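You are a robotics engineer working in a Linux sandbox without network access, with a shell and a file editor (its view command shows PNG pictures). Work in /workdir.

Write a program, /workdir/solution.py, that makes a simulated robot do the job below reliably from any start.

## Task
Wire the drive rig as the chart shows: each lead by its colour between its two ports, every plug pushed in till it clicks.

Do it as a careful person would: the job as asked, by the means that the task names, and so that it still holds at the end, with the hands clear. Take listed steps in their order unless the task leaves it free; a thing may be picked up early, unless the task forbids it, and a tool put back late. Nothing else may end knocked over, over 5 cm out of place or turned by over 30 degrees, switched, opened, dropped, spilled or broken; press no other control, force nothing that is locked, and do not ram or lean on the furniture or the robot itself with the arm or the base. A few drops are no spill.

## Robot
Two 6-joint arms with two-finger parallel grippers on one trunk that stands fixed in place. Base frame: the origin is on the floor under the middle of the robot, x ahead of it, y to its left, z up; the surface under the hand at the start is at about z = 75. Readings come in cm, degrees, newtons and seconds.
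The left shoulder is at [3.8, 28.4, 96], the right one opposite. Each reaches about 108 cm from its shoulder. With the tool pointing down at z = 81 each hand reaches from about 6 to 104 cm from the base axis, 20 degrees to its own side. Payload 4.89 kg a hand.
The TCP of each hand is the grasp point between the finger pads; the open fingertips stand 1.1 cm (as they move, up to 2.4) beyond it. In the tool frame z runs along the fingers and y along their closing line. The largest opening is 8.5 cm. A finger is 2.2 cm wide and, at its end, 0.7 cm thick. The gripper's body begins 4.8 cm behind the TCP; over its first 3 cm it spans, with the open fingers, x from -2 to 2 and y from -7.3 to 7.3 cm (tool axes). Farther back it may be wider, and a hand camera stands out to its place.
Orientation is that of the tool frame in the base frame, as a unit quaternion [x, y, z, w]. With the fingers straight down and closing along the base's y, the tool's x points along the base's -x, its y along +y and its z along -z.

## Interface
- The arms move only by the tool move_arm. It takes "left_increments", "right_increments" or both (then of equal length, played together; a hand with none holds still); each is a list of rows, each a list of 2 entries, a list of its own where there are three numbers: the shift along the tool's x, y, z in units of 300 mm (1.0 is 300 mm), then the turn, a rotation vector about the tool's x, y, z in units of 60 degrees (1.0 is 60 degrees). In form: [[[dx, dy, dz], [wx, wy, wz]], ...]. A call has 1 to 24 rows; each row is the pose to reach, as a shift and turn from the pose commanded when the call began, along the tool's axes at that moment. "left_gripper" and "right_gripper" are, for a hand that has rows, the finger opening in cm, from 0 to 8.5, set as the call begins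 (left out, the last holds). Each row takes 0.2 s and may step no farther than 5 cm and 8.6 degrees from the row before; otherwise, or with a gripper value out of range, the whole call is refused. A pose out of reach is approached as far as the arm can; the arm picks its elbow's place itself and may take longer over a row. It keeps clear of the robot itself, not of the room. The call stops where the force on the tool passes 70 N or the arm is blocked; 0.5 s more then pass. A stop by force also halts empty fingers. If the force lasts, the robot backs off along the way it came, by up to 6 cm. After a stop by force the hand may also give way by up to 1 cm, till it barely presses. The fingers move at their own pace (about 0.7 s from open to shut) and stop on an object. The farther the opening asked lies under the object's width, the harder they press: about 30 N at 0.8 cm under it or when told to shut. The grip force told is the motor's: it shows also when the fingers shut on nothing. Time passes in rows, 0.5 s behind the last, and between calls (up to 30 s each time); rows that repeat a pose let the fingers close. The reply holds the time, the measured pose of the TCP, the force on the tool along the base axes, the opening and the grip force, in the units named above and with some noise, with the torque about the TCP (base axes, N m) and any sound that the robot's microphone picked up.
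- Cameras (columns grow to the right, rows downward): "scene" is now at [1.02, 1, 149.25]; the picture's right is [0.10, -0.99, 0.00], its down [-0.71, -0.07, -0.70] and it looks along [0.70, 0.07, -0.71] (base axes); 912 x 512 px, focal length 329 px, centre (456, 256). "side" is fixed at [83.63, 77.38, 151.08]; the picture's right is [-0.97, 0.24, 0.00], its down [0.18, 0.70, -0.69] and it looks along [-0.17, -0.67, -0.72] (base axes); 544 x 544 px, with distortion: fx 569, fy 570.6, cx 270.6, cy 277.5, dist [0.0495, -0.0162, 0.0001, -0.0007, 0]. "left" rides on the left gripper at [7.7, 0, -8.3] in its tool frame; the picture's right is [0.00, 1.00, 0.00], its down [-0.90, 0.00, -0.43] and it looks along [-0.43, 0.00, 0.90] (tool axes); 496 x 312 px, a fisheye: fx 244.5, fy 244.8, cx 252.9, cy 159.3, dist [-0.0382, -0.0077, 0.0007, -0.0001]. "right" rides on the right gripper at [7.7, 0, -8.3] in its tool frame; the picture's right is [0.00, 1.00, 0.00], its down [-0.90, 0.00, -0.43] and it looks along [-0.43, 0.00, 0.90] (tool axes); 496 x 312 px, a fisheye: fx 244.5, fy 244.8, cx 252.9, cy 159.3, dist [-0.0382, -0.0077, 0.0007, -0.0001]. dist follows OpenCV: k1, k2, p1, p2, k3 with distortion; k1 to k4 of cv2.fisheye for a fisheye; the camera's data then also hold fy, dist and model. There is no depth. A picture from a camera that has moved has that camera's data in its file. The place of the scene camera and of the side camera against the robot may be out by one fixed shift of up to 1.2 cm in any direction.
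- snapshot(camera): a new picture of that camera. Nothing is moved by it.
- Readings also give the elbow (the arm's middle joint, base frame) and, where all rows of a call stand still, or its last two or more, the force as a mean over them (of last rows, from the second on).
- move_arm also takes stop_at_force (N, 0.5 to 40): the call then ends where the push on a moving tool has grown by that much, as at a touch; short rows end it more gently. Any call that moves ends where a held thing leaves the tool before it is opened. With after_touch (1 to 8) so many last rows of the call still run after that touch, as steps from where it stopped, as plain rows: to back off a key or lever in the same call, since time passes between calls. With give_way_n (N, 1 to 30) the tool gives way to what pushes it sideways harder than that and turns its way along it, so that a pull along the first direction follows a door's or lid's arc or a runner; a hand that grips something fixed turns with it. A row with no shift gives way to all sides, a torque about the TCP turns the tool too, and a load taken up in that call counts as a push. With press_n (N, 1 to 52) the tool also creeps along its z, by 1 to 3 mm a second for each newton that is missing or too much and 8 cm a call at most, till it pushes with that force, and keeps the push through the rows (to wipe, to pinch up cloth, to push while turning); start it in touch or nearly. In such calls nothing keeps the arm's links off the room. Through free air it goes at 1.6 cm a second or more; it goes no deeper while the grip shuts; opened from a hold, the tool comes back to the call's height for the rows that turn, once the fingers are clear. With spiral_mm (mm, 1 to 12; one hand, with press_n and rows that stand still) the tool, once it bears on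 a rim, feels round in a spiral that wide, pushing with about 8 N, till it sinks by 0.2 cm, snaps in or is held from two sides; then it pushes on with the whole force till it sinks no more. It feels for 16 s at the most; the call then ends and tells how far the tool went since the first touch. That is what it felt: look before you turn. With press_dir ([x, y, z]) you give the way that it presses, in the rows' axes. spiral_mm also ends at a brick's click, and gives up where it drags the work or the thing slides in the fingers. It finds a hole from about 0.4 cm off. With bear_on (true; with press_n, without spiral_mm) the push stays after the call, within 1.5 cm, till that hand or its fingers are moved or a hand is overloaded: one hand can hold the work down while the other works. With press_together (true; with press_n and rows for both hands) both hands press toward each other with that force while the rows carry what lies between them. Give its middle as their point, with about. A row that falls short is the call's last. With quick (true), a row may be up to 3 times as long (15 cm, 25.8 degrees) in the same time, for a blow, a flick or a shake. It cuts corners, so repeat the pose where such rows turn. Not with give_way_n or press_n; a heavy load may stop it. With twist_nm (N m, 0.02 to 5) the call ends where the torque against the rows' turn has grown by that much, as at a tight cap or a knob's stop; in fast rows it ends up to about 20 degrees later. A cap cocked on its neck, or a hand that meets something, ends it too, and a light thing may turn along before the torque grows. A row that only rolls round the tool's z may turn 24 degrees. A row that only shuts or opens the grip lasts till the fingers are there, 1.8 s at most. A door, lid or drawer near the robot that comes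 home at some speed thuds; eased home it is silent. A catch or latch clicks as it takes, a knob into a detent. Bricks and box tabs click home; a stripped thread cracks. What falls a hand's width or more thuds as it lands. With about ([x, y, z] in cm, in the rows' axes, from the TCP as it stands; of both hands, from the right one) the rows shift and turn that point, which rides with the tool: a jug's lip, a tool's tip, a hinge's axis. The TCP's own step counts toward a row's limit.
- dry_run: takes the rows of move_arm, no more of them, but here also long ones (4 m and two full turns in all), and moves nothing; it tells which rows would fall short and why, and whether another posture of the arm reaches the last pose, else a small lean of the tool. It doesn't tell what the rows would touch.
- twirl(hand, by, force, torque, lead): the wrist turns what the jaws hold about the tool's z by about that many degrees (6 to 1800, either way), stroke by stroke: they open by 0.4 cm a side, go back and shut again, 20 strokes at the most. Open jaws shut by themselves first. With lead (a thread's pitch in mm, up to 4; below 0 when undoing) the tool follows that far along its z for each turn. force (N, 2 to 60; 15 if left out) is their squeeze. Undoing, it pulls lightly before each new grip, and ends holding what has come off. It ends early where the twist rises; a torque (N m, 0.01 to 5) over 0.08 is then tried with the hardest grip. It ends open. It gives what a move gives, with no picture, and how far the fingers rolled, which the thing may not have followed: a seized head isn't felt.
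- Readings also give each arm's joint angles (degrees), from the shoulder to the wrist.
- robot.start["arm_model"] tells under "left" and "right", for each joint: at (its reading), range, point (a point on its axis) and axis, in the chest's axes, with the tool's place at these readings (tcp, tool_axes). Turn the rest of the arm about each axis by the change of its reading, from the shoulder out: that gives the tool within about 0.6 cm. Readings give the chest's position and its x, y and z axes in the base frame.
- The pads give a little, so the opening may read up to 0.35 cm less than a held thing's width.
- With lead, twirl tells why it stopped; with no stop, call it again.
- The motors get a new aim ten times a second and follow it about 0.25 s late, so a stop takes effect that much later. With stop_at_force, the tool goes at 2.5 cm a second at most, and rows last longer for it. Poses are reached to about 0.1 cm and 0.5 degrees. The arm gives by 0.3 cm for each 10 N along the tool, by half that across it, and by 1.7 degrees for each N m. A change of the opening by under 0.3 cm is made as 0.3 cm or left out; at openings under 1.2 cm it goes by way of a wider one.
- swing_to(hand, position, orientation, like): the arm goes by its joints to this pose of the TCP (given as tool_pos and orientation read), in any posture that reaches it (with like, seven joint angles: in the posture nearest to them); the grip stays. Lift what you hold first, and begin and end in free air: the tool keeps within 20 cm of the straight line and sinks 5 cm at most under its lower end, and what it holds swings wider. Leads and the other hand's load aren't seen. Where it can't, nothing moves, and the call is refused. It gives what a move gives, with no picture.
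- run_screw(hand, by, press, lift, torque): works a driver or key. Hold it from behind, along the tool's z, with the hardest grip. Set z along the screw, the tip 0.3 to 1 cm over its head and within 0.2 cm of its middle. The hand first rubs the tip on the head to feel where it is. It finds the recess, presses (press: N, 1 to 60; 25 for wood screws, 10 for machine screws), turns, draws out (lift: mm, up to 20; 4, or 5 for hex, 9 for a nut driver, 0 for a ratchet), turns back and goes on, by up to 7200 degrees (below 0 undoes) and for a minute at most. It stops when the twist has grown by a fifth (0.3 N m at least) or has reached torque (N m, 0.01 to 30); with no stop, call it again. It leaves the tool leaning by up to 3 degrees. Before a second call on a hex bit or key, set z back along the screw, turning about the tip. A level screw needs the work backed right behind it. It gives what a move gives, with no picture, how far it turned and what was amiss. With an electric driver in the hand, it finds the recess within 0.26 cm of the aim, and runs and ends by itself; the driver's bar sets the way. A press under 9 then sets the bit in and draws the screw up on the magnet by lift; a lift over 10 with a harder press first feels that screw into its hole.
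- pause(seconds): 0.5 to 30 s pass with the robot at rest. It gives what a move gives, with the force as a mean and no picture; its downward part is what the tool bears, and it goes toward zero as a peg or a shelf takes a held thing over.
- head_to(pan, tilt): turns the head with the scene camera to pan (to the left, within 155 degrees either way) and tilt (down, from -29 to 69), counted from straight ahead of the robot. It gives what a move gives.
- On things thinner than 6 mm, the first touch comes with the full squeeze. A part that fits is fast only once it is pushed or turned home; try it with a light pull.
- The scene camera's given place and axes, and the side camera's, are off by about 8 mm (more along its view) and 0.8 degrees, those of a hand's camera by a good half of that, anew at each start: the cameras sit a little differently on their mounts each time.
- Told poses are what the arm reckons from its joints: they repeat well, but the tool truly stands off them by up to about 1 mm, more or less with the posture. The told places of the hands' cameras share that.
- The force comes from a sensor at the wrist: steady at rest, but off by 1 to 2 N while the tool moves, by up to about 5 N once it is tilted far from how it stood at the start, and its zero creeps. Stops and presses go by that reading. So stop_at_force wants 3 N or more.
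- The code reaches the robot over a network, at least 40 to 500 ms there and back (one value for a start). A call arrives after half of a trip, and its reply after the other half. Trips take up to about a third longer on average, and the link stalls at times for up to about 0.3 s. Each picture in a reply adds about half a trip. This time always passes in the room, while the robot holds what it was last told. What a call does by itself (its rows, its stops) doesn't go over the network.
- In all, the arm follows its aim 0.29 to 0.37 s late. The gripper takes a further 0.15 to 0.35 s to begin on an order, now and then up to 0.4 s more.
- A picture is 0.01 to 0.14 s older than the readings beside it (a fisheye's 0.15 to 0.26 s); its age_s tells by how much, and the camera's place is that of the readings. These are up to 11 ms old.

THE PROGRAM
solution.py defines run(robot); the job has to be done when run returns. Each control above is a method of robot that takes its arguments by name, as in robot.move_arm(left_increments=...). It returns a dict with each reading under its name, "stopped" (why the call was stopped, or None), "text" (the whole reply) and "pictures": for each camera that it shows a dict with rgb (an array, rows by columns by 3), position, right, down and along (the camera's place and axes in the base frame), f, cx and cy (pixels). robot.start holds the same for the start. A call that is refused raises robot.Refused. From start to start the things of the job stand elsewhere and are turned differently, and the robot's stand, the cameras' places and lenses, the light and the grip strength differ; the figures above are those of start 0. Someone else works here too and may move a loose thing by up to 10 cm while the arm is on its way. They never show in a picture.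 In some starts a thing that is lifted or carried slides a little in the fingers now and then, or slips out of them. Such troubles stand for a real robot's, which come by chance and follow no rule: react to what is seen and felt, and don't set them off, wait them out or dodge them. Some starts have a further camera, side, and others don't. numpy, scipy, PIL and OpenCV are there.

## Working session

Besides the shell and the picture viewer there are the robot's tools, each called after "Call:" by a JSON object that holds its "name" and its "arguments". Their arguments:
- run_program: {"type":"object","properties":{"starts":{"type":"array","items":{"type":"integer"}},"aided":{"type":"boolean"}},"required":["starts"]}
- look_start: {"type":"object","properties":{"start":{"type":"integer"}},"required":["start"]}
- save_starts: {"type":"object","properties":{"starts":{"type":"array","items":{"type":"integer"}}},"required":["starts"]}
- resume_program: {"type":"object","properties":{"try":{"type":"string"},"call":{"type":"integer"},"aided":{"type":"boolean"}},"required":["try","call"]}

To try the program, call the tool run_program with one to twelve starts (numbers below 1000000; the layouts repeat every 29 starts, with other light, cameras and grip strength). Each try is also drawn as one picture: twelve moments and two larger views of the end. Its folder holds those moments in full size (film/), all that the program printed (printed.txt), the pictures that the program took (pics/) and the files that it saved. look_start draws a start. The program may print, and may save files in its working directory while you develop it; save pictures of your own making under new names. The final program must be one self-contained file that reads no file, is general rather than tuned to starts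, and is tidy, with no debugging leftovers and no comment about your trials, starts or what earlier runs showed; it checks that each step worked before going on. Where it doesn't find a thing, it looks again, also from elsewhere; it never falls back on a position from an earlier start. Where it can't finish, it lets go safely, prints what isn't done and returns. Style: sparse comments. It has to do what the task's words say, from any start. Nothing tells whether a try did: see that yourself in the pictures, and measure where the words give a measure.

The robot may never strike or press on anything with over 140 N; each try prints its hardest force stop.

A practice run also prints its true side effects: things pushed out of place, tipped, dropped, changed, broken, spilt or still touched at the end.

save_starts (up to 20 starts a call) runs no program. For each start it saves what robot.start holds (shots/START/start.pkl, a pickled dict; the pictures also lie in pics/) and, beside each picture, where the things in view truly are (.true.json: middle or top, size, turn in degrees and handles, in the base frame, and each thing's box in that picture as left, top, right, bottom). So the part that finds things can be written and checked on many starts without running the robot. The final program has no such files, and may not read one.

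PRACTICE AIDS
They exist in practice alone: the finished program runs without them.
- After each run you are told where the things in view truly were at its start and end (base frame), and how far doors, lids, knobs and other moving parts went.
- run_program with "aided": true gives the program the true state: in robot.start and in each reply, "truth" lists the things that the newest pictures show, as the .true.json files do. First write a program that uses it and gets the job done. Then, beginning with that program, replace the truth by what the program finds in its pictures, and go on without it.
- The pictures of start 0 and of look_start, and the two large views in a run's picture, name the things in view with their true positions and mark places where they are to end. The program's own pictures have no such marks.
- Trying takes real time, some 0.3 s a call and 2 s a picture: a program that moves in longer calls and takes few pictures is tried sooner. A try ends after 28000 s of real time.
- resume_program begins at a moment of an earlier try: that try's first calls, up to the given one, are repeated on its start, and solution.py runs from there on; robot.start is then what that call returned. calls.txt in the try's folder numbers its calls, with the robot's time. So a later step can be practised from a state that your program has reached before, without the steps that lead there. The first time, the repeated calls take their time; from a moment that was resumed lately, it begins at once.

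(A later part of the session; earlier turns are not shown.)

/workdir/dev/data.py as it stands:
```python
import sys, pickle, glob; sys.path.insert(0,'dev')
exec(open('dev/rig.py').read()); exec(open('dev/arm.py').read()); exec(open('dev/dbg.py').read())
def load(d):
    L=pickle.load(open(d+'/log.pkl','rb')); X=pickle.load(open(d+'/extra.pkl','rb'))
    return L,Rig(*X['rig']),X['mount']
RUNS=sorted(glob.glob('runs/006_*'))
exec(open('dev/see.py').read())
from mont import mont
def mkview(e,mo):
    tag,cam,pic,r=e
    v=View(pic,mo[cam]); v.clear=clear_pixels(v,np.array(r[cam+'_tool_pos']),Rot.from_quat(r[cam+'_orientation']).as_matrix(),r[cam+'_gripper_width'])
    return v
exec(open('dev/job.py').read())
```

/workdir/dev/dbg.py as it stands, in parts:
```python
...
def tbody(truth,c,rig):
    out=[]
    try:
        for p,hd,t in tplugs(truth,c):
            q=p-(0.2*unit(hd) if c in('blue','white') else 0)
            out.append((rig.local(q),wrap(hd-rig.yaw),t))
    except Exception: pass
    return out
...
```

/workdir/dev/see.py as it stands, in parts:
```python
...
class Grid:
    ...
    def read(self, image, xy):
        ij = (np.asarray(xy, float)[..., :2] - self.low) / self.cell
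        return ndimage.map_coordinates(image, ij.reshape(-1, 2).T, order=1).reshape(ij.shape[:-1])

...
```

Call:
{"name": "run_program", "arguments": {"starts": [14,2,3,8], "aided": true}}

```text
start 14: the program ran to its end; ended at 484 s after 318 calls; force stops 0; side effects: none; picture: runs/008_start14/film.png
truly, at the start (base frame, cm): red lead middle [75.0, 20.1, 75.4]; red plug middle [74.7, 36.5, 75.7], turned 1.0 degrees; red plug middle [75.0, 3.6, 75.7], turned -180.0 degrees; yellow lead middle [50.3, -15.2, 75.3]; yellow plug middle [50.2, 1.2, 75.7], turned 0.0 degrees; yellow plug middle [50.3, -31.6, 75.7], turned -180.0 degrees; green lead middle [74.5, 26.8, 75.3]; green plug middle [71.1, 42.9, 75.7], turned 12.0 degrees; green plug middle [77.8, 10.8, 75.7], turned -169.0 degrees; blue lead middle [63.4, -20.7, 75.3]; blue plug middle [61.6, -4.2, 75.7], turned 7.0 degrees; blue plug middle [65.4, -37.2, 75.7], turned -172.0 degrees; white lead middle [67.3, -13.8, 75.3]; white plug middle [68.9, 2.8, 75.7], turned -6.0 degrees; white plug middle [65.7, -30.3, 75.7], turned 176.0 degrees
truly, at the end (base frame, cm): red lead middle [76.2, 17.5, 77.0]; red plug middle [83.6, 27.5, 78.6], turned -90.0 degrees; red plug middle [83.6, 8.5, 78.6], turned -90.0 degrees; yellow lead middle [76.1, 12.6, 77.4]; yellow plug middle [83.6, 18.0, 78.6], turned -90.0 degrees; yellow plug middle [83.6, 3.5, 78.6], turned -90.0 degrees; green lead middle [75.3, -8.6, 77.0]; green plug middle [83.6, -1.5, 78.6], turned -90.0 degrees; green plug middle [83.6, -16.0, 78.6], turned -90.0 degrees; blue lead middle [76.1, -16.0, 77.1]; blue plug middle [83.8, -6.5, 78.6], turned -90.0 degrees; blue plug middle [83.8, -25.5, 78.6],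 turned -90.0 degrees; white lead middle [74.8, -35.2, 76.9]; white plug middle [83.8, -30.5, 78.6], turned -90.0 degrees; white plug middle [83.8, -40.0, 78.6], turned -90.0 degrees
03] 1.51 []
      d -0.39 F 12.6 [-12.6  -2.3   2. ] [-0.04  0.03] 1.51 []
      d -0.29 F 16.6 [-16.6   0.    3.7] [-0.04  0.06] 1.51 []
      d -0.03 F 15.4 [-15.4  -0.7   3.1] [-0.06  0.02] 1.51 []
      d 0.15 F 20.8 [-20.8  -0.2   4. ] [-0.07  0.05] 1.49 ['snap']
      firm 0.15 [-20.7  -0.5   3.6]
      eased 0.16 [-1.8 -2.2 -0.2]
MAP 12 call 286 seated [0, 1, 3, 4, 5, 6, 7, 8, 9] missing [] r(-12,8,-84) 
DOUBT [3, 5]
STEP ('red', 'insertions') cost 0.1 t 436 left side tip [-11.88   7.92   0.27] yaw -84 pitch 8 -> 2
   close red [-11.85   7.67] -84 sc 0.86 err [0.04 0.01] 0 z [75.0, 76.4]
   down 446.4 tip [-11.87   7.94   0.22] ang [-84.1   7.8  -0.1] F [ 1.3 -0.2 -0.9] w 2.67 0.1  
   shut 447.9 tip [-11.87   7.94   0.25] ang [-84.1   7.8  -0.1] F [ 0.9 -0.7 -0.7] w 1.51 39.1  
   carried 452.9 tip [-3.74 14.8   3.06] ang [-0.2  8.   0.1] F [ 1.  -0.4 -1.7] w 1.51 38.9  
   held inhand [0.   0.04 0.08] hd -1 tilt 90 z [77.8, 79.2]
   probe 0 0 454.1 tip [-2.9  14.75  3.19] ang [ 0.3  8.  -0.4] F [ 0.9 -0.1 -1.6] w 1.51 38.6  
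      d -0.86 F 0.3 [-0.3 -0.2  0.2] [0.01 0.05] 1.51 []
      d -0.68 F 6.1 [-6.1  0.6  1.2] [-0.01 -0.  ] 1.51 []
      d -0.61 F 8.5 [-8.5 -0.5  0.7] [-0.04 -0.01] 1.51 []
      d -0.47 F 14.6 [-14.6  -0.2   1. ] [-0.07 -0.  ] 1.51 []
      d -0.40 F 19.2 [-19.2   0.6   1.3] [-0.06  0.02] 1.51 []
      d -0.07 F 16.7 [-16.7  -0.1   0.4] [-0.07  0.01] 1.49 ['snap']
      firm 0.02 [-19.    0.7   1.5]
      eased 0.04 [-3.4 -0.2 -2.4]
MAP 13 call 308 seated [0, 1, 2, 3, 4, 5, 6, 7, 8, 9] missing []  
DOUBT [3]
   inspect 0 red [-2.58 33.75] 0 sc 0.39 err [-1.13  0.01] -0 z [77.9, 79.3]
   inspect 1 yellow [-2.58 24.49] 0 sc 0.38 err [-1.16  0.25] -0 z [77.9, 79.3]
   inspect 2 red [-2.58 14.67] 0 sc 0.35 err [-1.2  -0.07] -0 z [77.9, 79.3]
   inspect 3 yellow [-2.58  9.67] 0 sc 0.26 err [-1.21 -0.07] -0 z [77.9, 79.3]
   inspect 4 green [-2.58  4.91] 0 sc 0.34 err [-1.23  0.17] -0 z [77.8, 79.3]
   inspect 5 blue [-1.78 -0.25] 0 sc 0.26 err [-0.44  0.01] -0 z [77.9, 79.3]
   inspect 6 green [-2.58 -9.83] 0 sc 0.34 err [-1.28 -0.07] -0 z [77.9, 79.3]
   inspect 7 blue [ -2.02 -19.25] 0 sc 0.31 err [-0.75  0.01] -0 z [77.9, 79.3]
   inspect 8 white [ -2.58 -24.17] 0 sc 0.37 err [-1.32  0.09] -0 z [77.9, 79.3]
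   inspect 9 white [ -2.58 -33.67] 0 sc 0.35 err [-1.35  0.09] -0 z [77.9, 79.3]
END seated [0, 1, 2, 3, 4, 5, 6, 7, 8, 9] t 483.7  r2:-1.38 r0:-1.45 y3:-1.37 y1:-1.42 g6:-1.30 g4:-1.35 b7:-1.27 b5:-1.34 w9:-1.23 w8:-1.26

start 2: the program ran to its end; ended at 544 s after 374 calls; force stops 0; side effects: none; picture: runs/008_start2/film.png
truly, at the start (base frame, cm): red lead middle [80.6, 41.3, 75.3]; red plug middle [86.0, 56.8, 75.7], turned -19.0 degrees; red plug middle [75.2, 25.8, 75.7], turned 161.0 degrees; yellow lead middle [53.6, -7.6, 75.3]; yellow plug middle [53.0, 8.8, 75.7], turned 2.0 degrees; yellow plug middle [54.1, -24.0, 75.7], turned -178.0 degrees; green lead middle [70.5, 29.3, 75.3]; green plug middle [76.8, 44.5, 75.7], turned -23.0 degrees; green plug middle [64.2, 14.2, 75.7], turned 157.0 degrees; blue lead middle [82.9, -5.7, 75.3]; blue plug middle [82.7, 10.9, 75.7], turned 0.0 degrees; blue plug middle [83.0, -22.3, 75.7], turned -180.0 degrees; white lead middle [75.1, -14.1, 75.3]; white plug middle [70.3, 1.8, 75.7], turned 17.0 degrees; white plug middle [79.8, -30.0, 75.7], turned -163.0 degrees
truly, at the end (base frame, cm): red lead middle [76.1, 33.0, 77.1]; red plug middle [83.6, 42.5, 78.6], turned -90.0 degrees; red plug middle [83.6, 23.5, 78.6], turned -90.0 degrees; yellow lead middle [75.3, 25.8, 77.0]; yellow plug middle [83.6, 33.0, 78.6], turned -90.0 degrees; yellow plug middle [83.6, 18.5, 78.6], turned -90.0 degrees; green lead middle [75.2, 6.2, 76.9]; green plug middle [83.6, 13.5, 78.6], turned -90.0 degrees; green plug middle [83.6, -1.0, 78.5], turned -90.0 degrees; blue lead middle [76.1, -1.0, 77.0]; blue plug middle [83.8, 8.5, 78.5], turned -90.0 degrees; blue plug middle [83.8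, -10.5, 78.6], turned -90.0 degrees; white lead middle [74.8, -20.2, 76.9]; white plug middle [83.8, -15.5, 78.6], turned -90.0 degrees; white plug middle [83.8, -25.0, 78.6], turned -91.0 degrees
    d -0.67 F 6.2 [-6.2 -0.2  0.8] [-0.01  0.04] 1.51 []
      d -0.51 F 9.3 [-9.3 -2.   1.9] [-0.11  0.03] 1.51 []
      d -0.46 F 12.7 [-12.7  -2.7   0.7] [-0.09  0.03] 1.48 []
      d -0.34 F 19.1 [-19.1  -0.7   3.6] [-0.12  0.03] 1.48 []
      d -0.01 F 16.4 [-16.4  -1.    3.1] [-0.11  0.04] 1.48 ['snap']
      firm 0.12 [-19.2  -0.9   2.2]
      eased 0.13 [-2.  -2.2  1.2]
MAP 14 call 342 seated [0, 1, 2, 4, 5, 6, 7, 8, 9] missing [] y(-23,3,-118) 
DOUBT [5]
STEP ('yellow', 'insertions') cost 0.1 t 494 left side tip [-23.36   3.31   0.27] yaw -118 pitch 8 -> 3
   close yellow [-23.48   3.01] -118 sc 0.84 err [-0.17  0.  ] 1 z [75.0, 76.4]
   down 505.4 tip [-23.32   3.21   0.27] ang [-118.2    7.9    0.1] F [-0.5  0.2  0.8] w 2.69 0.1  
   shut 506.7 tip [-23.31   3.21   0.27] ang [-118.2    7.9    0.1] F [-0.7  0.2  1. ] w 1.48 33.5  
   carried 513.4 tip [-3.73  9.74  3.18] ang [-0.3  7.9  0. ] F [-0.7 -0.1  1. ] w 1.51 32.7  
   held inhand [ 0.1  -0.02  0.01] hd -1 tilt 90 z [77.9, 79.3]
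   probe 0 0 514.5 tip [-2.94  9.74  3.13] ang [0.1 7.9 0.1] F [-1.2 -0.2  0.8] w 1.51 33.9  
      d -0.94 F 2.5 [-2.5  0.8 -0.2] [-0.   -0.02] 1.51 []
      d -0.73 F 7.6 [-7.6 -0.5  0.4] [-0.09  0.02] 1.51 []
      d -0.63 F 12.8 [-12.8  -0.2   1.5] [-0.09  0.04] 1.51 []
      d -0.56 F 16.7 [-16.7   0.    1.9] [-0.11  0.05] 1.51 []
      d -0.24 F 15.8 [-15.8  -0.4   2.1] [-0.09  0.06] 1.51 ['snap']
      firm -0.12 [-18.3  -0.1   2.6]
      eased -0.10 [-3.1 -1.6 -1.3]
MAP 15 call 364 seated [0, 1, 2, 3, 4, 5, 6, 7, 8, 9] missing []  
DOUBT [5]
   inspect 0 red [-2.58 33.75] 0 sc 0.38 err [-1.13  0.13] -0 z [77.9, 79.3]
   inspect 1 yellow [-2.58 24.41] 0 sc 0.39 err [-1.16  0.29] -0 z [77.9, 79.3]
   inspect 2 red [-2.58 14.59] 0 sc 0.40 err [-1.18 -0.03] -0 z [77.9, 79.3]
   inspect 3 yellow [-2.58  9.67] 0 sc 0.40 err [-1.2   0.05] -0 z [77.9, 79.3]
   inspect 4 green [-2.58  4.83] 0 sc 0.36 err [-1.21  0.21] -0 z [77.9, 79.3]
   inspect 5 blue [-2.58 -0.25] 0 sc 0.38 err [-1.22  0.13] -0 z [77.8, 79.3]
   inspect 6 green [-2.58 -9.75] 0 sc 0.37 err [-1.25  0.13] -0 z [77.8, 79.3]
   inspect 7 blue [ -2.58 -19.33] 0 sc 0.34 err [-1.28  0.05] -0 z [77.9, 79.3]
   inspect 8 white [ -2.58 -24.17] 0 sc 0.38 err [-1.29  0.21] -0 z [77.9, 79.4]
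   inspect 9 white [ -2.58 -33.67] 0 sc 0.37 err [-1.32  0.18] 1 z [77.9, 79.3]
END seated [0, 1, 2, 3, 4, 5, 6, 7, 8, 9] t 543.5  r2:-1.40 r0:-1.45 y3:-1.38 y1:-1.42 g6:-1.33 g4:-1.37 b7:-1.30 b5:-1.35 w9:-1.26 w8:-1.29

start 3: the program ran to its end; ended at 478 s after 328 calls; force stops 0; side effects: none; picture: runs/008_start3/film.png
truly, at the start (base frame, cm): red lead middle [68.7, 13.6, 75.3]; red plug middle [71.9, 29.7, 75.7], turned -11.0 degrees; red plug middle [65.6, -2.6, 75.7], turned 169.0 degrees; yellow lead middle [53.6, -20.6, 75.3]; yellow plug middle [53.5, -4.1, 75.7], turned 0.0 degrees; yellow plug middle [53.7, -37.0, 75.7], turned -180.0 degrees; green lead middle [54.1, 4.9, 75.3]; green plug middle [51.9, 21.2, 75.7], turned 8.0 degrees; green plug middle [56.3, -11.4, 75.7], turned -172.0 degrees; blue lead middle [78.0, -24.6, 75.3]; blue plug middle [77.4, -8.0, 75.7], turned 2.0 degrees; blue plug middle [78.6, -41.2, 75.7], turned -178.0 degrees; white lead middle [74.1, -36.5, 75.3]; white plug middle [73.6, -19.9, 75.7], turned 2.0 degrees; white plug middle [74.6, -53.0, 75.7], turned -178.0 degrees
truly, at the end (base frame, cm): red lead middle [71.1, 13.0, 77.1]; red plug middle [78.6, 22.5, 78.6], turned -90.0 degrees; red plug middle [78.6, 3.5, 78.6], turned -90.0 degrees; yellow lead middle [70.3, 5.8, 77.1]; yellow plug middle [78.6, 13.0, 78.6], turned -90.0 degrees; yellow plug middle [78.6, -1.5, 78.6], turned -90.0 degrees; green lead middle [70.2, -13.7, 77.1]; green plug middle [78.6, -6.5, 78.6], turned -90.0 degrees; green plug middle [78.6, -21.0, 78.6], turned -90.0 degrees; blue lead middle [71.1, -20.9, 77.2]; blue plug middle [78.8, -11.5, 78.6], turned -90.0 degrees; blue plug middle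 [78.8, -30.5, 78.6], turned -91.0 degrees; white lead middle [69.8, -40.2, 76.9]; white plug middle [78.8, -35.5, 78.6], turned -90.0 degrees; white plug middle [78.8, -45.0, 78.6], turned -90.0 degrees
04 -0.02] 1.52 []
      d -0.43 F 8.5 [-8.5 -0.7  1.1] [-0.04 -0.  ] 1.52 []
      d -0.29 F 11.7 [-11.7  -0.7   1.8] [-0.02 -0.  ] 1.49 []
      d 0.04 F 10.0 [-10.   -1.8   2.1] [-0.03 -0.  ] 1.49 ['snap']
      firm 0.14 [-18.1  -1.9   3.5]
      eased 0.14 [-4.3 -1.4  0.2]
MAP 12 call 295 seated [0, 1, 2, 3, 4, 5, 6, 7, 8] missing [] w(-4,-44,-36) 
DOUBT [5]
STEP ('white', 'insertions') cost 0.3 t 433 right side tip [ -3.73 -44.07   0.53] yaw -36 pitch 22 -> 9
   close white [ -3.37 -44.14] -34 sc 0.86 err [ 0.31 -0.03] 1 z [75.0, 76.4]
   down 442.4 tip [ -3.61 -44.01   0.57] ang [-34.7  22.   -0.1] F [1.  1.2 1. ] w 2.67 0.1  
   shut 443.8 tip [ -3.61 -44.01   0.56] ang [-34.7  22.   -0.1] F [0.7 1.6 0.8] w 1.52 32.7  
   carried 447.7 tip [ -4.09 -33.73   3.47] ang [-0.1 22.3  0.5] F [0.7 0.4 1.1] w 1.49 32.5  
   held inhand [-0.22  0.07  0.08] hd 0 tilt 90 z [77.9, 79.3]
   probe 0 0 448.7 tip [ -3.23 -33.79   3.5 ] ang [ 0.1 22.1 -0.1] F [0.1 0.4 0.9] w 1.49 32.5  
      d -1.24 F 0.1 [-0.1  0.4  0. ] [-0.02  0.  ] 1.49 []
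      d -0.90 F 0.6 [-0.6 -0.5  0. ] [-0.   -0.01] 1.49 []
      d -0.65 F 5.4 [-5.4 -1.3  0.7] [-0.02  0.02] 1.49 []
      d -0.41 F 6.0 [-6.  -0.7  1.3] [-0.03 -0.01] 1.49 []
      d -0.30 F 10.4 [-10.4  -0.5   2.1] [-0.03  0.03] 1.49 []
      d -0.06 F 11.2 [-11.2   0.4   1.1] [-0.07  0.03] 1.49 []
      d 0.24 F 10.5 [-10.5   0.1   1. ] [-0.07  0.03] 1.49 ['snap']
      firm 0.24 [-23.4  -1.1   2.6]
      eased 0.24 [-0.7 -0.1 -1.2]
MAP 13 call 318 seated [0, 1, 2, 3, 4, 5, 6, 7, 8, 9] missing []  
DOUBT [5]
   inspect 0 red [-2.58 33.75] 0 sc 0.39 err [-1.14  0.01] -0 z [77.9, 79.3]
   inspect 1 yellow [-2.58 24.41] 0 sc 0.41 err [-1.15  0.17] -0 z [77.9, 79.3]
   inspect 2 red [-2.58 14.59] 0 sc 0.37 err [-1.16 -0.15] -0 z [77.9, 79.3]
   inspect 3 yellow [-2.58  9.67] 0 sc 0.39 err [-1.17 -0.07] -0 z [77.9, 79.3]
   inspect 4 green [-2.58  4.83] 0 sc 0.33 err [-1.18  0.09] -0 z [77.9, 79.3]
   inspect 5 blue [-2.58 -0.17] 0 sc 0.33 err [-1.18  0.09] -0 z [77.9, 79.4]
   inspect 6 green [-2.58 -9.75] 0 sc 0.33 err [-1.19  0.01] -0 z [77.9, 79.3]
   inspect 7 blue [ -2.58 -19.25] 0 sc 0.34 err [-1.21 -0.02] 1 z [77.9, 79.3]
   inspect 8 white [ -2.58 -24.17] 0 sc 0.37 err [-1.21  0.09] -0 z [77.9, 79.3]
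   inspect 9 white [ -2.58 -33.75] 0 sc 0.36 err [-1.22  0.01] -0 z [77.9, 79.3]
END seated [0, 1, 2, 3, 4, 5, 6, 7, 8, 9] t 477.9  r2:-1.42 r0:-1.44 y3:-1.41 y1:-1.43 g6:-1.39 g4:-1.40 b7:-1.37 b5:-1.40 w9:-1.36 w8:-1.37

start 8: the program ran to its end; ended at 669 s after 341 calls; force stops 0; side effects: none; picture: runs/008_start8/film.png
truly, at the start (base frame, cm): red lead middle [82.3, 23.0, 75.3]; red plug middle [75.8, 38.0, 75.7], turned 13.0 degrees; red plug middle [87.3, 7.8, 75.7], turned -175.0 degrees; yellow lead middle [63.1, -9.7, 75.3]; yellow plug middle [59.5, 6.3, 75.7], turned 13.0 degrees; yellow plug middle [66.7, -25.7, 75.7], turned -167.0 degrees; green lead middle [81.8, 13.8, 75.4]; green plug middle [85.1, 29.7, 75.7], turned -2.0 degrees; green plug middle [78.0, -2.1, 75.7], turned 177.0 degrees; blue lead middle [84.4, -23.1, 75.3]; blue plug middle [84.1, -6.6, 75.7], turned 1.0 degrees; blue plug middle [84.7, -39.8, 75.7], turned -179.0 degrees; white lead middle [70.5, -8.5, 75.3]; white plug middle [65.1, 7.2, 75.7], turned 19.0 degrees; white plug middle [75.9, -24.2, 75.7], turned -161.0 degrees
truly, at the end (base frame, cm): red lead middle [81.1, 27.8, 77.0]; red plug middle [88.6, 37.5, 78.6], turned -90.0 degrees; red plug middle [88.6, 18.5, 78.6], turned -90.0 degrees; yellow lead middle [80.3, 20.8, 77.0]; yellow plug middle [88.6, 28.0, 78.6], turned -90.0 degrees; yellow plug middle [88.6, 13.5, 78.6], turned -90.0 degrees; green lead middle [80.3, 1.0, 76.9]; green plug middle [88.6, 8.5, 78.6], turned -90.0 degrees; green plug middle [88.6, -6.0, 78.6], turned -90.0 degrees; blue lead middle [81.1, -6.0, 77.1]; blue plug middle [88.8, 3.5, 78.6], turned -90.0 degrees; blue plug middle [88.8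, -15.5, 78.6], turned -90.0 degrees; white lead middle [79.9, -24.4, 76.8]; white plug middle [88.8, -20.5, 78.6], turned -90.0 degrees; white plug middle [88.8, -30.0, 78.6], turned -90.0 degrees
5 0.03] 1.51 []
      d -0.59 F 6.0 [-6.   1.8 -0.5] [ 0.07 -0.02] 1.51 []
      d -0.45 F 9.0 [-9.   1.8 -0.5] [ 0.06 -0.  ] 1.51 []
      d -0.22 F 9.1 [-9.1  1.5 -1. ] [0.07 0.02] 1.51 []
      d -0.02 F 10.8 [-10.8   2.   -0.5] [0.07 0.02] 1.51 ['snap']
      firm -0.01 [-23.5   2.6   1.7]
      eased -0.01 [-0.1  2.5 -2.2]
MAP 15 call 308 seated [0, 1, 2, 4, 5, 6, 7, 8, 9] missing [] y(-21,1,-110) 
DOUBT [5]
STEP ('yellow', 'insertions') cost 0.2 t 604 left side tip [-20.98   1.47   0.27] yaw -110 pitch 8 -> 3
   close yellow [-21.15   1.16] -110 sc 0.83 err [0.27 0.05] 1 z [75.0, 76.4]
   down 617.3 tip [-21.07   1.43   0.3 ] ang [-110.     8.2    0.1] F [ 0.3 -0.2  0. ] w 2.68 0.0  
   shut 619.4 tip [-21.07   1.43   0.29] ang [-110.     7.8   -0. ] F [ 0.2 -1.   0.5] w 1.51 33.7  
   carried 626.7 tip [-3.75  9.78  3.19] ang [ 0.4  8.1 -0.3] F [-0.4 -1.1  0.9] w 1.51 34.1  
   held inhand [-0.2  -0.05  0.08] hd 0 tilt 90 z [77.9, 79.3]
   probe 0 0 628.6 tip [-2.93  9.75  3.23] ang [-0.2  8.   0.1] F [-0.4 -1.5  0.3] w 1.51 33.6  
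      d -0.85 F 0.1 [-0.1  0.6  1.1] [-0.03 -0.01] 1.51 []
      d -0.59 F 4.7 [-4.7  0.7 -0.2] [-0.03  0.01] 1.51 []
      d -0.52 F 9.4 [-9.4  2.2  0.4] [0.03 0.01] 1.48 []
      d -0.34 F 12.0 [-12.    3.8   2. ] [ 0.06 -0.  ] 1.48 []
      d -0.23 F 17.0 [-17.    3.6   2.7] [0.08 0.02] 1.48 []
      d 0.08 F 13.0 [-13.    2.6   2. ] [0.08 0.03] 1.48 ['snap']
      firm 0.20 [-20.9   4.    3.5]
      eased 0.22 [-1.9  2.3 -0.2]
MAP 16 call 331 seated [0, 1, 2, 3, 4, 5, 6, 7, 8, 9] missing []  
DOUBT [5]
   inspect 0 red [-2.58 33.67] 0 sc 0.39 err [-1.18 -0.16] -0 z [77.9, 79.3]
   inspect 1 yellow [-2.58 24.33] 0 sc 0.40 err [-1.18 -0.  ] -0 z [77.9, 79.3]
   inspect 2 red [-2.58 14.67] 0 sc 0.38 err [-1.18 -0.16] -0 z [77.9, 79.3]
   inspect 3 yellow [-2.58  9.67] 0 sc 0.40 err [-1.18 -0.16] -0 z [77.9, 79.3]
   inspect 4 green [-2.58  4.83] 0 sc 0.34 err [-1.18 -0.  ] -0 z [77.9, 79.3]
   inspect 5 blue [-2.58 -0.25] 0 sc 0.34 err [-1.18 -0.08] -0 z [77.9, 79.3]
   inspect 6 green [-2.58 -9.75] 0 sc 0.33 err [-1.19 -0.08] -0 z [77.9, 79.3]
   inspect 7 blue [ -2.58 -19.33] 0 sc 0.32 err [-1.19 -0.16] -0 z [77.9, 79.3]
   inspect 8 white [ -2.58 -24.25] 0 sc 0.38 err [-1.19 -0.08] -0 z [77.8, 79.3]
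   inspect 9 white [ -2.58 -33.75] 0 sc 0.36 err [-1.19 -0.08] -0 z [77.9, 79.3]
END seated [0, 1, 2, 3, 4, 5, 6, 7, 8, 9] t 668.0  r2:-1.40 r0:-1.40 y3:-1.40 y1:-1.40 g6:-1.39 g4:-1.40 b7:-1.39 b5:-1.40 w9:-1.39 w8:-1.39
```

```bash
cd /workdir && python3 dev/sum.py '008_*'
```

```text
== runs/008_start14

 29 b ins r side -20 -30 y-81 p8 >7 w1.49 [-0.04 0. 0.04] |snap d-0.03 F16
 68 b ins l side -23 1 y112 p8 >5 w1.49 [-0.06 0.04 0.12] |snap d0.09 F9
 108 w shi l side -16 8 y85 p8 >[-23.  -2.] 15.0 w1.49
 137 w ins r side -19 -33 y-103 p8 >9 w1.51 [-0.09 0.01 0.13] |snap d0.16 F16
DOUBT [5]
 178 w ins r side -21 -11 y109 p8 >8 w1.49 [-0.15 -0.06 0.12] |snap d0.24 F11
DOUBT [5]
 220 r shi l side -10 10 y-90 p8 >[-21.   8.] -17.0 w1.51
DOUBT [5]
 250 g ins l side -7 17 y-78 p22 >6 w1.51 [0.02 0.04 0.17] tilt 91  |snap d0.05 F13
DOUBT [5]
 289 g ins l side -16 16 y100 p8 >4 w1.51 [-0.19 -0.03 0.13] tilt 91  |snap d0.18 F20
DOUBT [5]
 330 y ins l side -35 7 y90 p8 >1 w1.51 [-0.16 0.03 0.12] |snap d0.17 F18
DOUBT [5]
 365 y ins l side -25 5 y-124 p8 >3 w1.49 [-0.1 0.03 0.15] |snap d-0.06 F11
DOUBT [3, 5]
 400 r ins l side -10 29 y95 p8 >0 w1.51 [-0.17 0.06 0.12] |snap d0.15 F21
DOUBT [3, 5]
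 436 r ins l side -12 8 y-84 p8 >2 w1.51 [0. 0.04 0.08] |snap d-0.07 F19
DOUBT [3]
END seated [0, 1, 2, 3, 4, 5, 6, 7, 8, 9] t 483.7  r2:-1.38 r0:-1.45 y3:-1.37 y1:-1.42 g6:-1.30 g4:-1.35 b7:-1.27 b5:-1.34 w9:-1.23 w8:-1.26
== runs/008_start2

 27 b shi l ends -2 1 y-4 p25 >[-25.  10.] 34.0 w2.81
 55 w shi r ends -5 -39 y18 p25 >[-21. -44.] -28.0 w2.81
 82 w ins r side -15 -12 y80 p8 >8 w1.48 [-0.15 0.01 0.03] | |snap d0.10 F16
 128 w ins r side -21 -45 y-92 p8 >9 w1.48 [-0.06 0.04 0.08] |snap d0.17 F12
 166 b ins r side -7 -17 y-61 p8 >7 w1.48 [ 0.13 0.01 -0.01] |snap d-0.18 F12
 202 b dra l cable -20 -3 y-55 p0 >[-21. -12.] 18.0 w0.27
 230 b ins r side -26 -7 y108 p8 >5 w1.48 [-0.04 0.02 0.06] | | |snap d0.02 F15
DOUBT [5]
 286 g ins l side -8 35 y67 p8 >4 w1.48 [-0.18 -0.05 0.02] |snap d0.20 F10
DOUBT [5]
 323 g ins r side -27 -1 y-104 p8 >6 w1.48 [-0.05 0.03 0.04] |snap d-0.02 F19
DOUBT [5]
 360 r ins l side -10 17 y-107 p8 >2 w1.51 [ 0.1 -0.01 0.07] |snap d-0.18 F13
DOUBT [5]
 397 r shi l ends -4 40 y-35 p25 >[-17.  32.] 45.0 w2.84
DOUBT [5]
 423 r ins l side -17 32 y74 p8 >0 w1.51 [-0.18 -0.02 0.03] |snap d-0.01 F18
DOUBT [5]
 458 y ins l side -32 0 y94 p8 >1 w1.51 [-0.17 -0.01 -0.01] |snap d-0.01 F19
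DOUBT [5]
 494 y ins l side -23 3 y-118 p8 >3 w1.48 [ 0.1 -0.02 0.01] |snap d-0.24 F17
DOUBT [5]
END seated [0, 1, 2, 3, 4, 5, 6, 7, 8, 9] t 543.5  r2:-1.40 r0:-1.45 y3:-1.38 y1:-1.42 g6:-1.33 g4:-1.37 b7:-1.30 b5:-1.35 w9:-1.26 w8:-1.29
== runs/008_start3

 27 w shi r side -6 -9 y90 p8 >[-21. -14.] 30.0 w1.52
 57 b shi l ends -3 3 y-2 p25 >[-31.  10.] 38.0 w2.79
 85 r ins l side -14 9 y-101 p8 >2 w1.49 [0.08 0. 0.16] |snap d-0.08 F19
 124 r ins l side -8 40 y64 p8 >0 w1.49 [-0.07 -0. 0.1 ] tilt 91  |snap d-0.08 F13
 158 b ins r side -10 -15 y-51 p8 >7 w1.52 [0.08 0.05 0.11] |snap d-0.20 F13
 192 b ins r side -23 2 y132 p8 >5 w1.52 [-0.36 0.06 0.25] tilt 83  | | | |snap d0.46 F27
DOUBT [5]
 262 g ins r side -22 -1 y-96 p8 >6 w1.49 [-0.03 0.03 0.1 ] |snap d-0.09 F12
DOUBT [5]
 295 g ins l side -23 11 y119 p8 >4 w1.52 [0.01 0.03 0.07] |snap d-0.07 F12
DOUBT [5]
 330 y ins l side -30 5 y117 p8 >1 w1.52 [-0.02 0. 0.07] |snap d0.01 F17
DOUBT [5]
 364 y ins l side -22 2 y-114 p8 >3 w1.52 [-0.05 0.03 0.13] |snap d-0.10 F19
DOUBT [5]
 398 w ins r side -21 -14 y121 p8 >8 w1.49 [-0.12 0.04 0.1 ] |snap d0.04 F12
DOUBT [5]
 433 w ins r side -4 -44 y-36 p22 >9 w1.52 [-0.22 0.07 0.08] |snap d0.24 F11
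DOUBT [5]
END seated [0, 1, 2, 3, 4, 5, 6, 7, 8, 9] t 477.9  r2:-1.42 r0:-1.44 y3:-1.41 y1:-1.43 g6:-1.39 g4:-1.40 b7:-1.37 b5:-1.40 w9:-1.36 w8:-1.37
== runs/008_start8

 31 r shi l ends -3 4 y4 p25 >[-21.  10.] -20.0 w2.81
 61 g shi l side -7 26 y42 p8 >[-25.  14.] 84.0 w1.48
 94 g dra l cable -13 -9 y-45 p0 >[-31. -18.] -28.0 w0.29
 132 b shi r ends -6 -11 y0 p25 >[-29.   8.] 25.0 w2.81
 169 b ins l side -28 7 y111 p8 >5 w1.51 [-0.18 -0.04 0.31] tilt 82  |snap d0.18 F26
DOUBT [5]
 226 b ins r side -13 -22 y-55 p8 >7 w1.48 [0.01 0.05 0.09] |snap d-0.03 F13
DOUBT [5]
 273 w ins r side -14 -27 y-67 p8 >9 w1.51 [-0.08 -0.03 0.09] |snap d0.05 F9
DOUBT [5]
 320 w ins r side -24 -12 y125 p8 >8 w1.51 [-0.13 -0.02 0.09] tilt 91  |snap d0.12 F14
DOUBT [5]
 367 r ins l side -16 25 y86 p8 >0 w1.51 [ 0.04 -0. 0.09] |snap d-0.07 F10
DOUBT [5]
 408 r shi l ends -13 7 y-2 p25 >[-17.  16.] -8.0 w2.81
DOUBT [5]
 436 r ins l side -17 16 y-71 p8 >2 w1.48 [-0.29 0.02 0.06] |snap d0.24 F18
DOUBT [5]
 478 g ins l side -16 9 y103 p8 >4 w1.51 [0.08 0.01 0.14] |snap d-0.17 F13
DOUBT [5]
 521 g ins r side -12 -21 y-86 p8 >6 w1.51 [-0.02 0. 0.1 ] |snap d-0.13 F17
DOUBT [5]
 561 y ins l side -30 2 y95 p8 >1 w1.51 [-0. 0. 0.05] |snap d-0.02 F11
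DOUBT [5]
 604 y ins l side -21 1 y-110 p8 >3 w1.51 [-0.2 -0.05 0.08] |snap d0.08 F17
DOUBT [5]
END seated [0, 1, 2, 3, 4, 5, 6, 7, 8, 9] t 668.0  r2:-1.40 r0:-1.40 y3:-1.40 y1:-1.40 g6:-1.39 g4:-1.40 b7:-1.39 b5:-1.40 w9:-1.39 w8:-1.39
```

View /workdir/runs/008_start14/film.png

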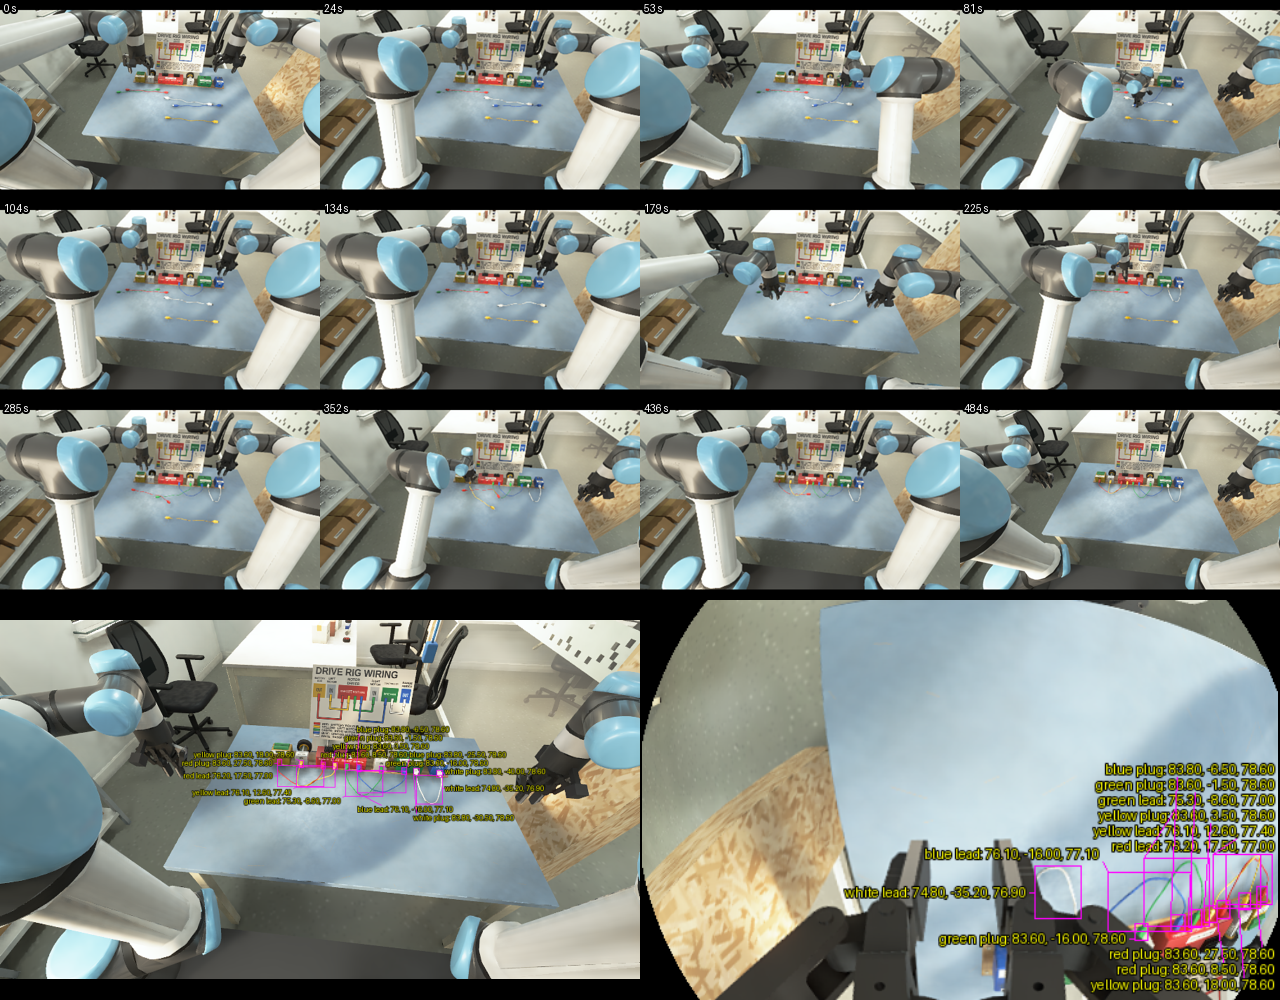

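```bash
cd /workdir && show(){ awk -v t="$2" '/^STEP/{p=($0 ~ " t "t" ")} /^MAP/{p=0} p' runs/$1/printed.txt; }; show 008_start2 82; show 008_start2 230; show 008_start3 192; show 008_start8 169
```

```text
STEP ('white', 'insertions') cost 8.0 t 82 right side tip [-15.04 -11.78   0.27] yaw 80 pitch 8 -> 8
   close white [-15.16 -11.53] 80 sc 0.90 err [0.14 0.23] -0 z [75.0, 76.4]
   down 92.7 tip [-15.16 -11.78   0.23] ang [80.   8.1 -0.2] F [0.1 0.2 0. ] w 2.81 0.0  
   shut 94.3 tip [-15.16 -11.79   0.23] ang [80.   8.1 -0.2] F [ 0.   0.2 -0.1] w 1.48 32.3  
   carried 99.2 tip [ -4.08 -24.29   3.22] ang [-0.1  8.3 -0.5] F [-0.3  0.8  0.1] w 1.51 33.1  
   held inhand [-0.15  0.01  0.03] hd 0 tilt 90 z [78.0, 79.4]
   probe 0 0 100.3 tip [ -3.28 -24.28   3.09] ang [-0.3  7.8  0.4] F [-0.9  0.2 -0.2] w 1.51 33.0  
      d -1.24 F 0.1 [-0.1  0.1 -0.1] [ 0.02 -0.04] 1.51 []
      d -1.06 F 7.9 [-7.9 -0.3  1.5] [ 0.02 -0.07] 1.51 []
      d -1.06 F 13.2 [-13.2  -0.8   3.1] [ 0.02 -0.06] 1.51 []
      d -1.07 F 22.9 [-22.9  -2.8   5. ] [ 0.03 -0.05] 1.51 []
      d -1.06 F 28.9 [-28.9  -3.8   5.5] [ 0.04 -0.06] 1.48 []
   probe 0 0.15 108.0 tip [ -3.32 -24.27   3.26] ang [-0.2  7.8 -0.2] F [-0.7  0.2 -0.4] w 1.48 32.7  
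      d -1.27 F 0.1 [-0.1  0.6  0.3] [-0.07  0.11] 1.48 []
      d -0.98 F 2.7 [-2.7 -1.2  0.4] [-0.06  0.14] 1.48 []
      d -0.67 F 6.3 [-6.3 -3.1 -0.8] [-0.1   0.08] 1.48 []
      d -0.42 F 6.2 [-6.2 -1.7 -0.9] [-0.11  0.06] 1.48 []
      d -0.33 F 11.5 [-11.5  -2.3   0.7] [-0.12  0.07] 1.48 []
      d -0.24 F 16.0 [-16.   -3.3   1.7] [-0.11  0.07] 1.48 []
      d 0.10 F 14.0 [-14.   -4.6   0.7] [-0.11  0.07] 1.48 ['snap']
      firm 0.22 [-17.3  -4.4  -0.2]
      eased 0.23 [-2.4 -3.3 -1.7]
STEP ('blue', 'insertions') cost 0.1 t 230 right side tip [-26.02  -6.81   0.27] yaw 108 pitch 8 -> 5
   close blue [-26.26  -6.65] 106 sc 0.86 err [0.04 0.18] -1 z [75.0, 76.4]
   down 241.3 tip [-26.2   -6.87   0.24] ang [106.5   8.3  -0.2] F [-0.1 -0.2 -0.1] w 2.69 0.1  
   shut 242.8 tip [-26.2   -6.87   0.23] ang [106.5   8.3  -0.2] F [ 0.  -0.1 -0.6] w 1.48 32.5  
   carried 249.3 tip [-4.06 -0.3   3.1 ] ang [-0.1  7.9 -0.2] F [ 0.1 -0.1  0.2] w 1.51 33.0  
   held inhand [-0.04  0.02  0.06] hd 0 tilt 90 z [77.8, 79.3]
   probe 0 0 250.4 tip [-3.3  -0.17  3.12] ang [-0.1  8.1  0.4] F [-0.5  0.   0.1] w 1.51 33.0  
      d -1.29 F -0.4 [ 0.4 -0.4 -0.2] [0.02 0.01] 1.51 []
      d -1.23 F 12.0 [-12.   -3.4   1.7] [0.05 0.01] 1.51 []
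      d -1.23 F 19.3 [-19.3  -4.6   2.8] [0.06 0.02] 1.48 []
      d -1.23 F 26.0 [-26.   -6.7   4. ] [0.06 0.03] 1.48 []
      d -1.17 F 32.4 [-32.4  -6.1   3.5] [ 0.07 -0.01] 1.48 []
   probe 0 0.15 258.2 tip [-3.28 -0.18  3.29] ang [ 0.   7.9 -0.2] F [ 0.2 -0.1 -0.7] w 1.48 32.8  
      d -1.23 F 0.4 [-0.4  0.1  0.4] [0.01 0.12] 1.48 []
      d -1.18 F 9.7 [-9.7 -1.1  2.7] [0.07 0.15] 1.48 []
      d -1.18 F 15.3 [-15.3  -3.    3.4] [0.06 0.16] 1.48 []
      d -1.18 F 25.2 [-25.2  -4.7   4.7] [0.07 0.18] 1.48 []
      d -1.17 F 30.7 [-30.7  -6.2   4.7] [0.07 0.18] 1.48 []
   probe 0 -0.15 266.1 tip [-3.36 -0.26  2.94] ang [-0.4  7.8 -0.2] F [ 1.1  0.4 -0.4] w 1.48 33.3  
      d -1.32 F 1.4 [-1.4 -0.7  0.4] [ 0.04 -0.15] 1.48 []
      d -0.93 F 3.7 [-3.7 -2.   1.7] [-0.07 -0.11] 1.48 []
      d -0.74 F 6.0 [-6.  -3.   0.8] [-0.08 -0.08] 1.48 []
      d -0.53 F 6.1 [-6.1 -3.9  1.2] [-0.08 -0.11] 1.48 []
      d -0.39 F 10.5 [-10.5  -4.3   1.7] [-0.1 -0.1] 1.48 []
      d -0.28 F 15.0 [-15.   -5.7   3.4] [-0.08 -0.09] 1.48 []
      d 0.02 F 11.0 [-11.   -5.5   1.7] [-0.1  -0.08] 1.48 ['snap']
      firm 0.12 [-19.9  -8.    4.3]
      eased 0.12 [-1.6 -3.3  2.2]
STEP ('blue', 'insertions') cost 1.4 t 192 right side tip [-23.46   2.4    0.6 ] yaw 132 pitch 8 -> 5
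   close blue [-23.87   2.98] 136 sc 0.77 err [0.15 0.  ] 0 z [74.8, 76.9]
   down 203.5 tip [-23.66   2.86   0.63] ang [136.1   8.1  -0.2] F [ 0.3 -0.4  0.7] w 2.67 0.3  
   shut 205.1 tip [-23.66   2.84   0.63] ang [136.1   7.8   0.2] F [ 0.2 -0.6  0.4] w 1.52 32.7  
   carried 212.3 tip [-4.09 -0.22  3.47] ang [ 0.   7.9 -0.3] F [0.1 0.1 0.4] w 1.52 32.5  
   held inhand [-0.36  0.06  0.25] hd 0 tilt 83 z [77.7, 79.7]
   probe 0 0 213.4 tip [-3.24 -0.3   3.54] ang [-0.1  8.   0.2] F [0.2 0.2 0.1] w 1.52 32.8  
      d -1.27 F 0.2 [-0.2 -0.3  0.3] [-0.03  0.02] 1.52 []
      d -0.84 F -0.1 [ 0.1 -0.1  0.3] [0.   0.01] 1.52 []
      d -0.60 F 4.9 [-4.9  0.2  3. ] [-0.04  0.09] 1.52 []
      d -0.44 F 9.6 [-9.6 -1.   4.7] [-0.03  0.11] 1.52 []
      d -0.35 F 13.5 [-13.5  -1.5   5. ] [-0.04  0.1 ] 1.49 []
      d -0.33 F 20.1 [-20.1  -2.3   6. ] [-0.02  0.1 ] 1.49 []
      d -0.35 F 28.6 [-28.6  -3.7   5.7] [-0.01  0.06] 1.49 []
   probe 0 0.15 223.8 tip [-3.33 -0.28  3.69] ang [ 0.   8.  -0.3] F [ 0.8  0.  -0.2] w 1.49 32.5  
      d -1.28 F 0.7 [-0.7  0.   0.1] [0.   0.17] 1.49 []
      d -0.87 F 0.7 [-0.7  0.3  0.6] [-0.02  0.19] 1.49 []
      d -0.62 F 6.2 [-6.2 -1.4  1.4] [-0.02  0.13] 1.49 []
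      d -0.53 F 10.6 [-10.6  -1.6   1.1] [-0.02  0.12] 1.49 []
      d -0.36 F 11.6 [-11.6  -1.    1. ] [-0.02  0.11] 1.49 []
      d -0.36 F 18.9 [-18.9  -1.7   2.8] [-0.01  0.12] 1.49 []
      d -0.36 F 26.2 [-26.2  -3.9   4. ] [-0.02  0.12] 1.49 []
      d -0.32 F 33.1 [-33.1  -3.4   4.9] [-0.    0.12] 1.49 []
   probe 0 -0.15 235.2 tip [-3.28 -0.2   3.37] ang [-0.1  8.   0.4] F [ 1.  -0.4  0.7] w 1.49 32.8  
      d -1.32 F 1.1 [-1.1  0.8 -0.2] [-0.02 -0.15] 1.49 []
      d -0.87 F 1.1 [-1.1  0.6 -0.1] [ 0.03 -0.16] 1.49 []
      d -0.80 F 11.1 [-11.1  -0.5   2.9] [ 0.03 -0.12] 1.49 []
      d -0.79 F 20.0 [-20.   -1.2   6.3] [ 0.04 -0.1 ] 1.49 []
      d -0.79 F 25.6 [-25.6  -0.9   7.1] [ 0.04 -0.09] 1.49 []
      d -0.78 F 32.9 [-32.9  -3.4   8.1] [ 0.04 -0.06] 1.49 []
   probe 0.13 0 244.4 tip [-3.27 -0.13  3.53] ang [ 0.   7.9 -0.3] F [0.5 0.2 0.1] w 1.49 32.8  
      d -1.20 F -0.3 [ 0.3 -0.1  0. ] [0.15 0.01] 1.49 []
      d -0.85 F 1.0 [-1.  -0.2  0.5] [0.07 0.  ] 1.49 []
      d -0.53 F 3.8 [-3.8 -2.9  2.3] [0.   0.06] 1.49 []
      d -0.33 F 6.2 [-6.2 -4.1  2.8] [-0.03  0.08] 1.49 []
      d -0.28 F 13.3 [-13.3  -4.5   2.8] [-0.02  0.04] 1.49 []
      d -0.29 F 17.2 [-17.2  -4.5   3.6] [-0.03  0.05] 1.52 []
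      d -0.27 F 27.3 [-27.3  -6.5   5.3] [-0.02  0.05] 1.52 []
      d 0.30 F 14.1 [-14.1  -4.6  -3.1] [-0.02 -0.07] 1.49 []
      d 0.46 F 20.8 [-20.8  -6.5   2. ] [-0.03 -0.1 ] 1.49 ['snap']
      firm 0.51 [-19.4  -6.1   1.5]
      eased 0.54 [-1.8 -2.7 -1.8]
STEP ('blue', 'insertions') cost 9.1 t 169 left side tip [-28.41   7.43   0.27] yaw 111 pitch 8 -> 5
   close blue [-28.74   8.22] 119 sc 0.86 err [0.13 0.08] 2 z [74.8, 76.9]
   down 184.4 tip [-28.61   8.02   0.26] ang [119.1   7.9  -0. ] F [ 0.  -0.8  0.5] w 2.76 0.1  
   shut 186.4 tip [-28.6    8.04   0.28] ang [119.    8.2  -0.2] F [0.2 0.1 0.3] w 1.51 33.8  
   carried 193.9 tip [-4.07 -0.23  3.14] ang [ 0.   8.1 -0.2] F [-0.4 -0.6  0.1] w 1.51 33.6  
   held inhand [-0.18 -0.04  0.31] hd 0 tilt 82 z [77.7, 79.8]
   probe 0 0 196.0 tip [-3.32 -0.19  3.17] ang [-0.1  7.6  0.2] F [ 0.6 -0.7  0.1] w 1.51 33.5  
      d -1.26 F 0.9 [-0.9  0.5 -0.1] [-0. -0.] 1.51 []
      d -0.97 F 5.2 [-5.2  0.1  1.7] [0.05 0.03] 1.51 []
      d -0.96 F 11.5 [-11.5   1.1   3. ] [0.05 0.05] 1.51 []
      d -0.63 F 10.8 [-10.8   2.4   3.1] [0.05 0.09] 1.51 []
      d -0.61 F 17.2 [-17.2   2.    3.7] [0.04 0.1 ] 1.51 []
      d -0.61 F 25.5 [-25.5   5.1   4.4] [0.05 0.09] 1.48 []
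      d -0.32 F 24.3 [-24.3   5.1   3.2] [ 0.02 -0.06] 1.51 []
      d 0.05 F 18.4 [-18.4   3.9   0.5] [ 0.04 -0.15] 1.51 []
      d 0.18 F 23.3 [-23.3   5.2   0.1] [ 0.03 -0.17] 1.51 ['snap']
      firm 0.28 [-24.4   5.7   0. ]
      eased 0.30 [-1.2 -0.6 -4.6]
```

```bash
cd /workdir && cat dev/mont.py; cat > dev/t12.py <<'E'
exec(open('dev/data.py').read())
ims=[]
for d,t in (('runs/008_start3',192),('runs/008_start8',169)):
    L,rig,mo=load(d)
    for e in L:
        if e[0].startswith(('close','standoff')) and t<e[3]['time']<t+28:
            print(d,e[0],e[3]['time'],[(q.round(2),round(h),tt['tilt'],tt.get('foot_top_z')) for q,h,tt in tbody(e[3]['truth'],'blue',rig)])
            ims.append(cv2.resize(e[2]['rgb'][40:312,100:400],None,fx=2,fy=2,interpolation=cv2.INTER_CUBIC))
cv2.imwrite('v/a.png',np.vstack([np.hstack(ims[:2]),np.hstack(ims[2:4])])[...,::-1])
E
python3 dev/t12.py
```

```text
import sys, pickle, cv2, numpy as np
def mont(ims, out, cols=2, scale=1.6, labels=None):
    o=[]
    for i,im in enumerate(ims):
        im=cv2.resize(np.ascontiguousarray(im[...,::-1]),None,fx=scale,fy=scale,interpolation=cv2.INTER_CUBIC)
        if labels: cv2.putText(im,str(labels[i]),(5,20),0,0.6,(0,0,255),2)
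        o.append(im)
    H=max(i.shape[0] for i in o); W=max(i.shape[1] for i in o)
    o=[cv2.copyMakeBorder(i,0,H-i.shape[0],0,W-i.shape[1],0) for i in o]
    while len(o)%cols: o.append(np.zeros_like(o[0]))
    cv2.imwrite(out,np.vstack([np.hstack(o[r:r+cols]) for r in range(0,len(o),cols)]))
if __name__=='__main__':
    L=pickle.load(open(sys.argv[1],'rb')); idx=eval(sys.argv[2])
    mont([L[i][2]['rgb'] for i in idx], sys.argv[3], int(sys.argv[4]) if len(sys.argv)>4 else 2, float(sys.argv[5]) if len(sys.argv)>5 else 1.6, [f'{i} {L[i][0]}' for i in idx])
runs/008_start3 close 199.3 [(array([ -1.37, -19.25,   3.69]), 0, 90, [77.9, 79.3]), (array([-23.76,   2.88,   0.99]), 136, 82, [74.8, 76.9])]
runs/008_start3 standoff 5 212.3 [(array([ -1.37, -19.25,   3.69]), 0, 90, [77.9, 79.3]), (array([-4.2 , -0.16,  3.79]), 0, 83, [77.7, 79.7])]
runs/008_start8 close 178.7 [(array([-13.18, -20.69,   0.77]), -64, 90, [75.0, 76.4]), (array([-28.61,   8.15,   0.97]), 117, 82, [74.8, 76.9])]
runs/008_start8 standoff 5 193.9 [(array([-12.32, -21.82,   0.77]), -49, 90, [75.0, 76.4]), (array([-4.  , -0.27,  3.87]), 0, 82, [77.7, 79.8])]
```

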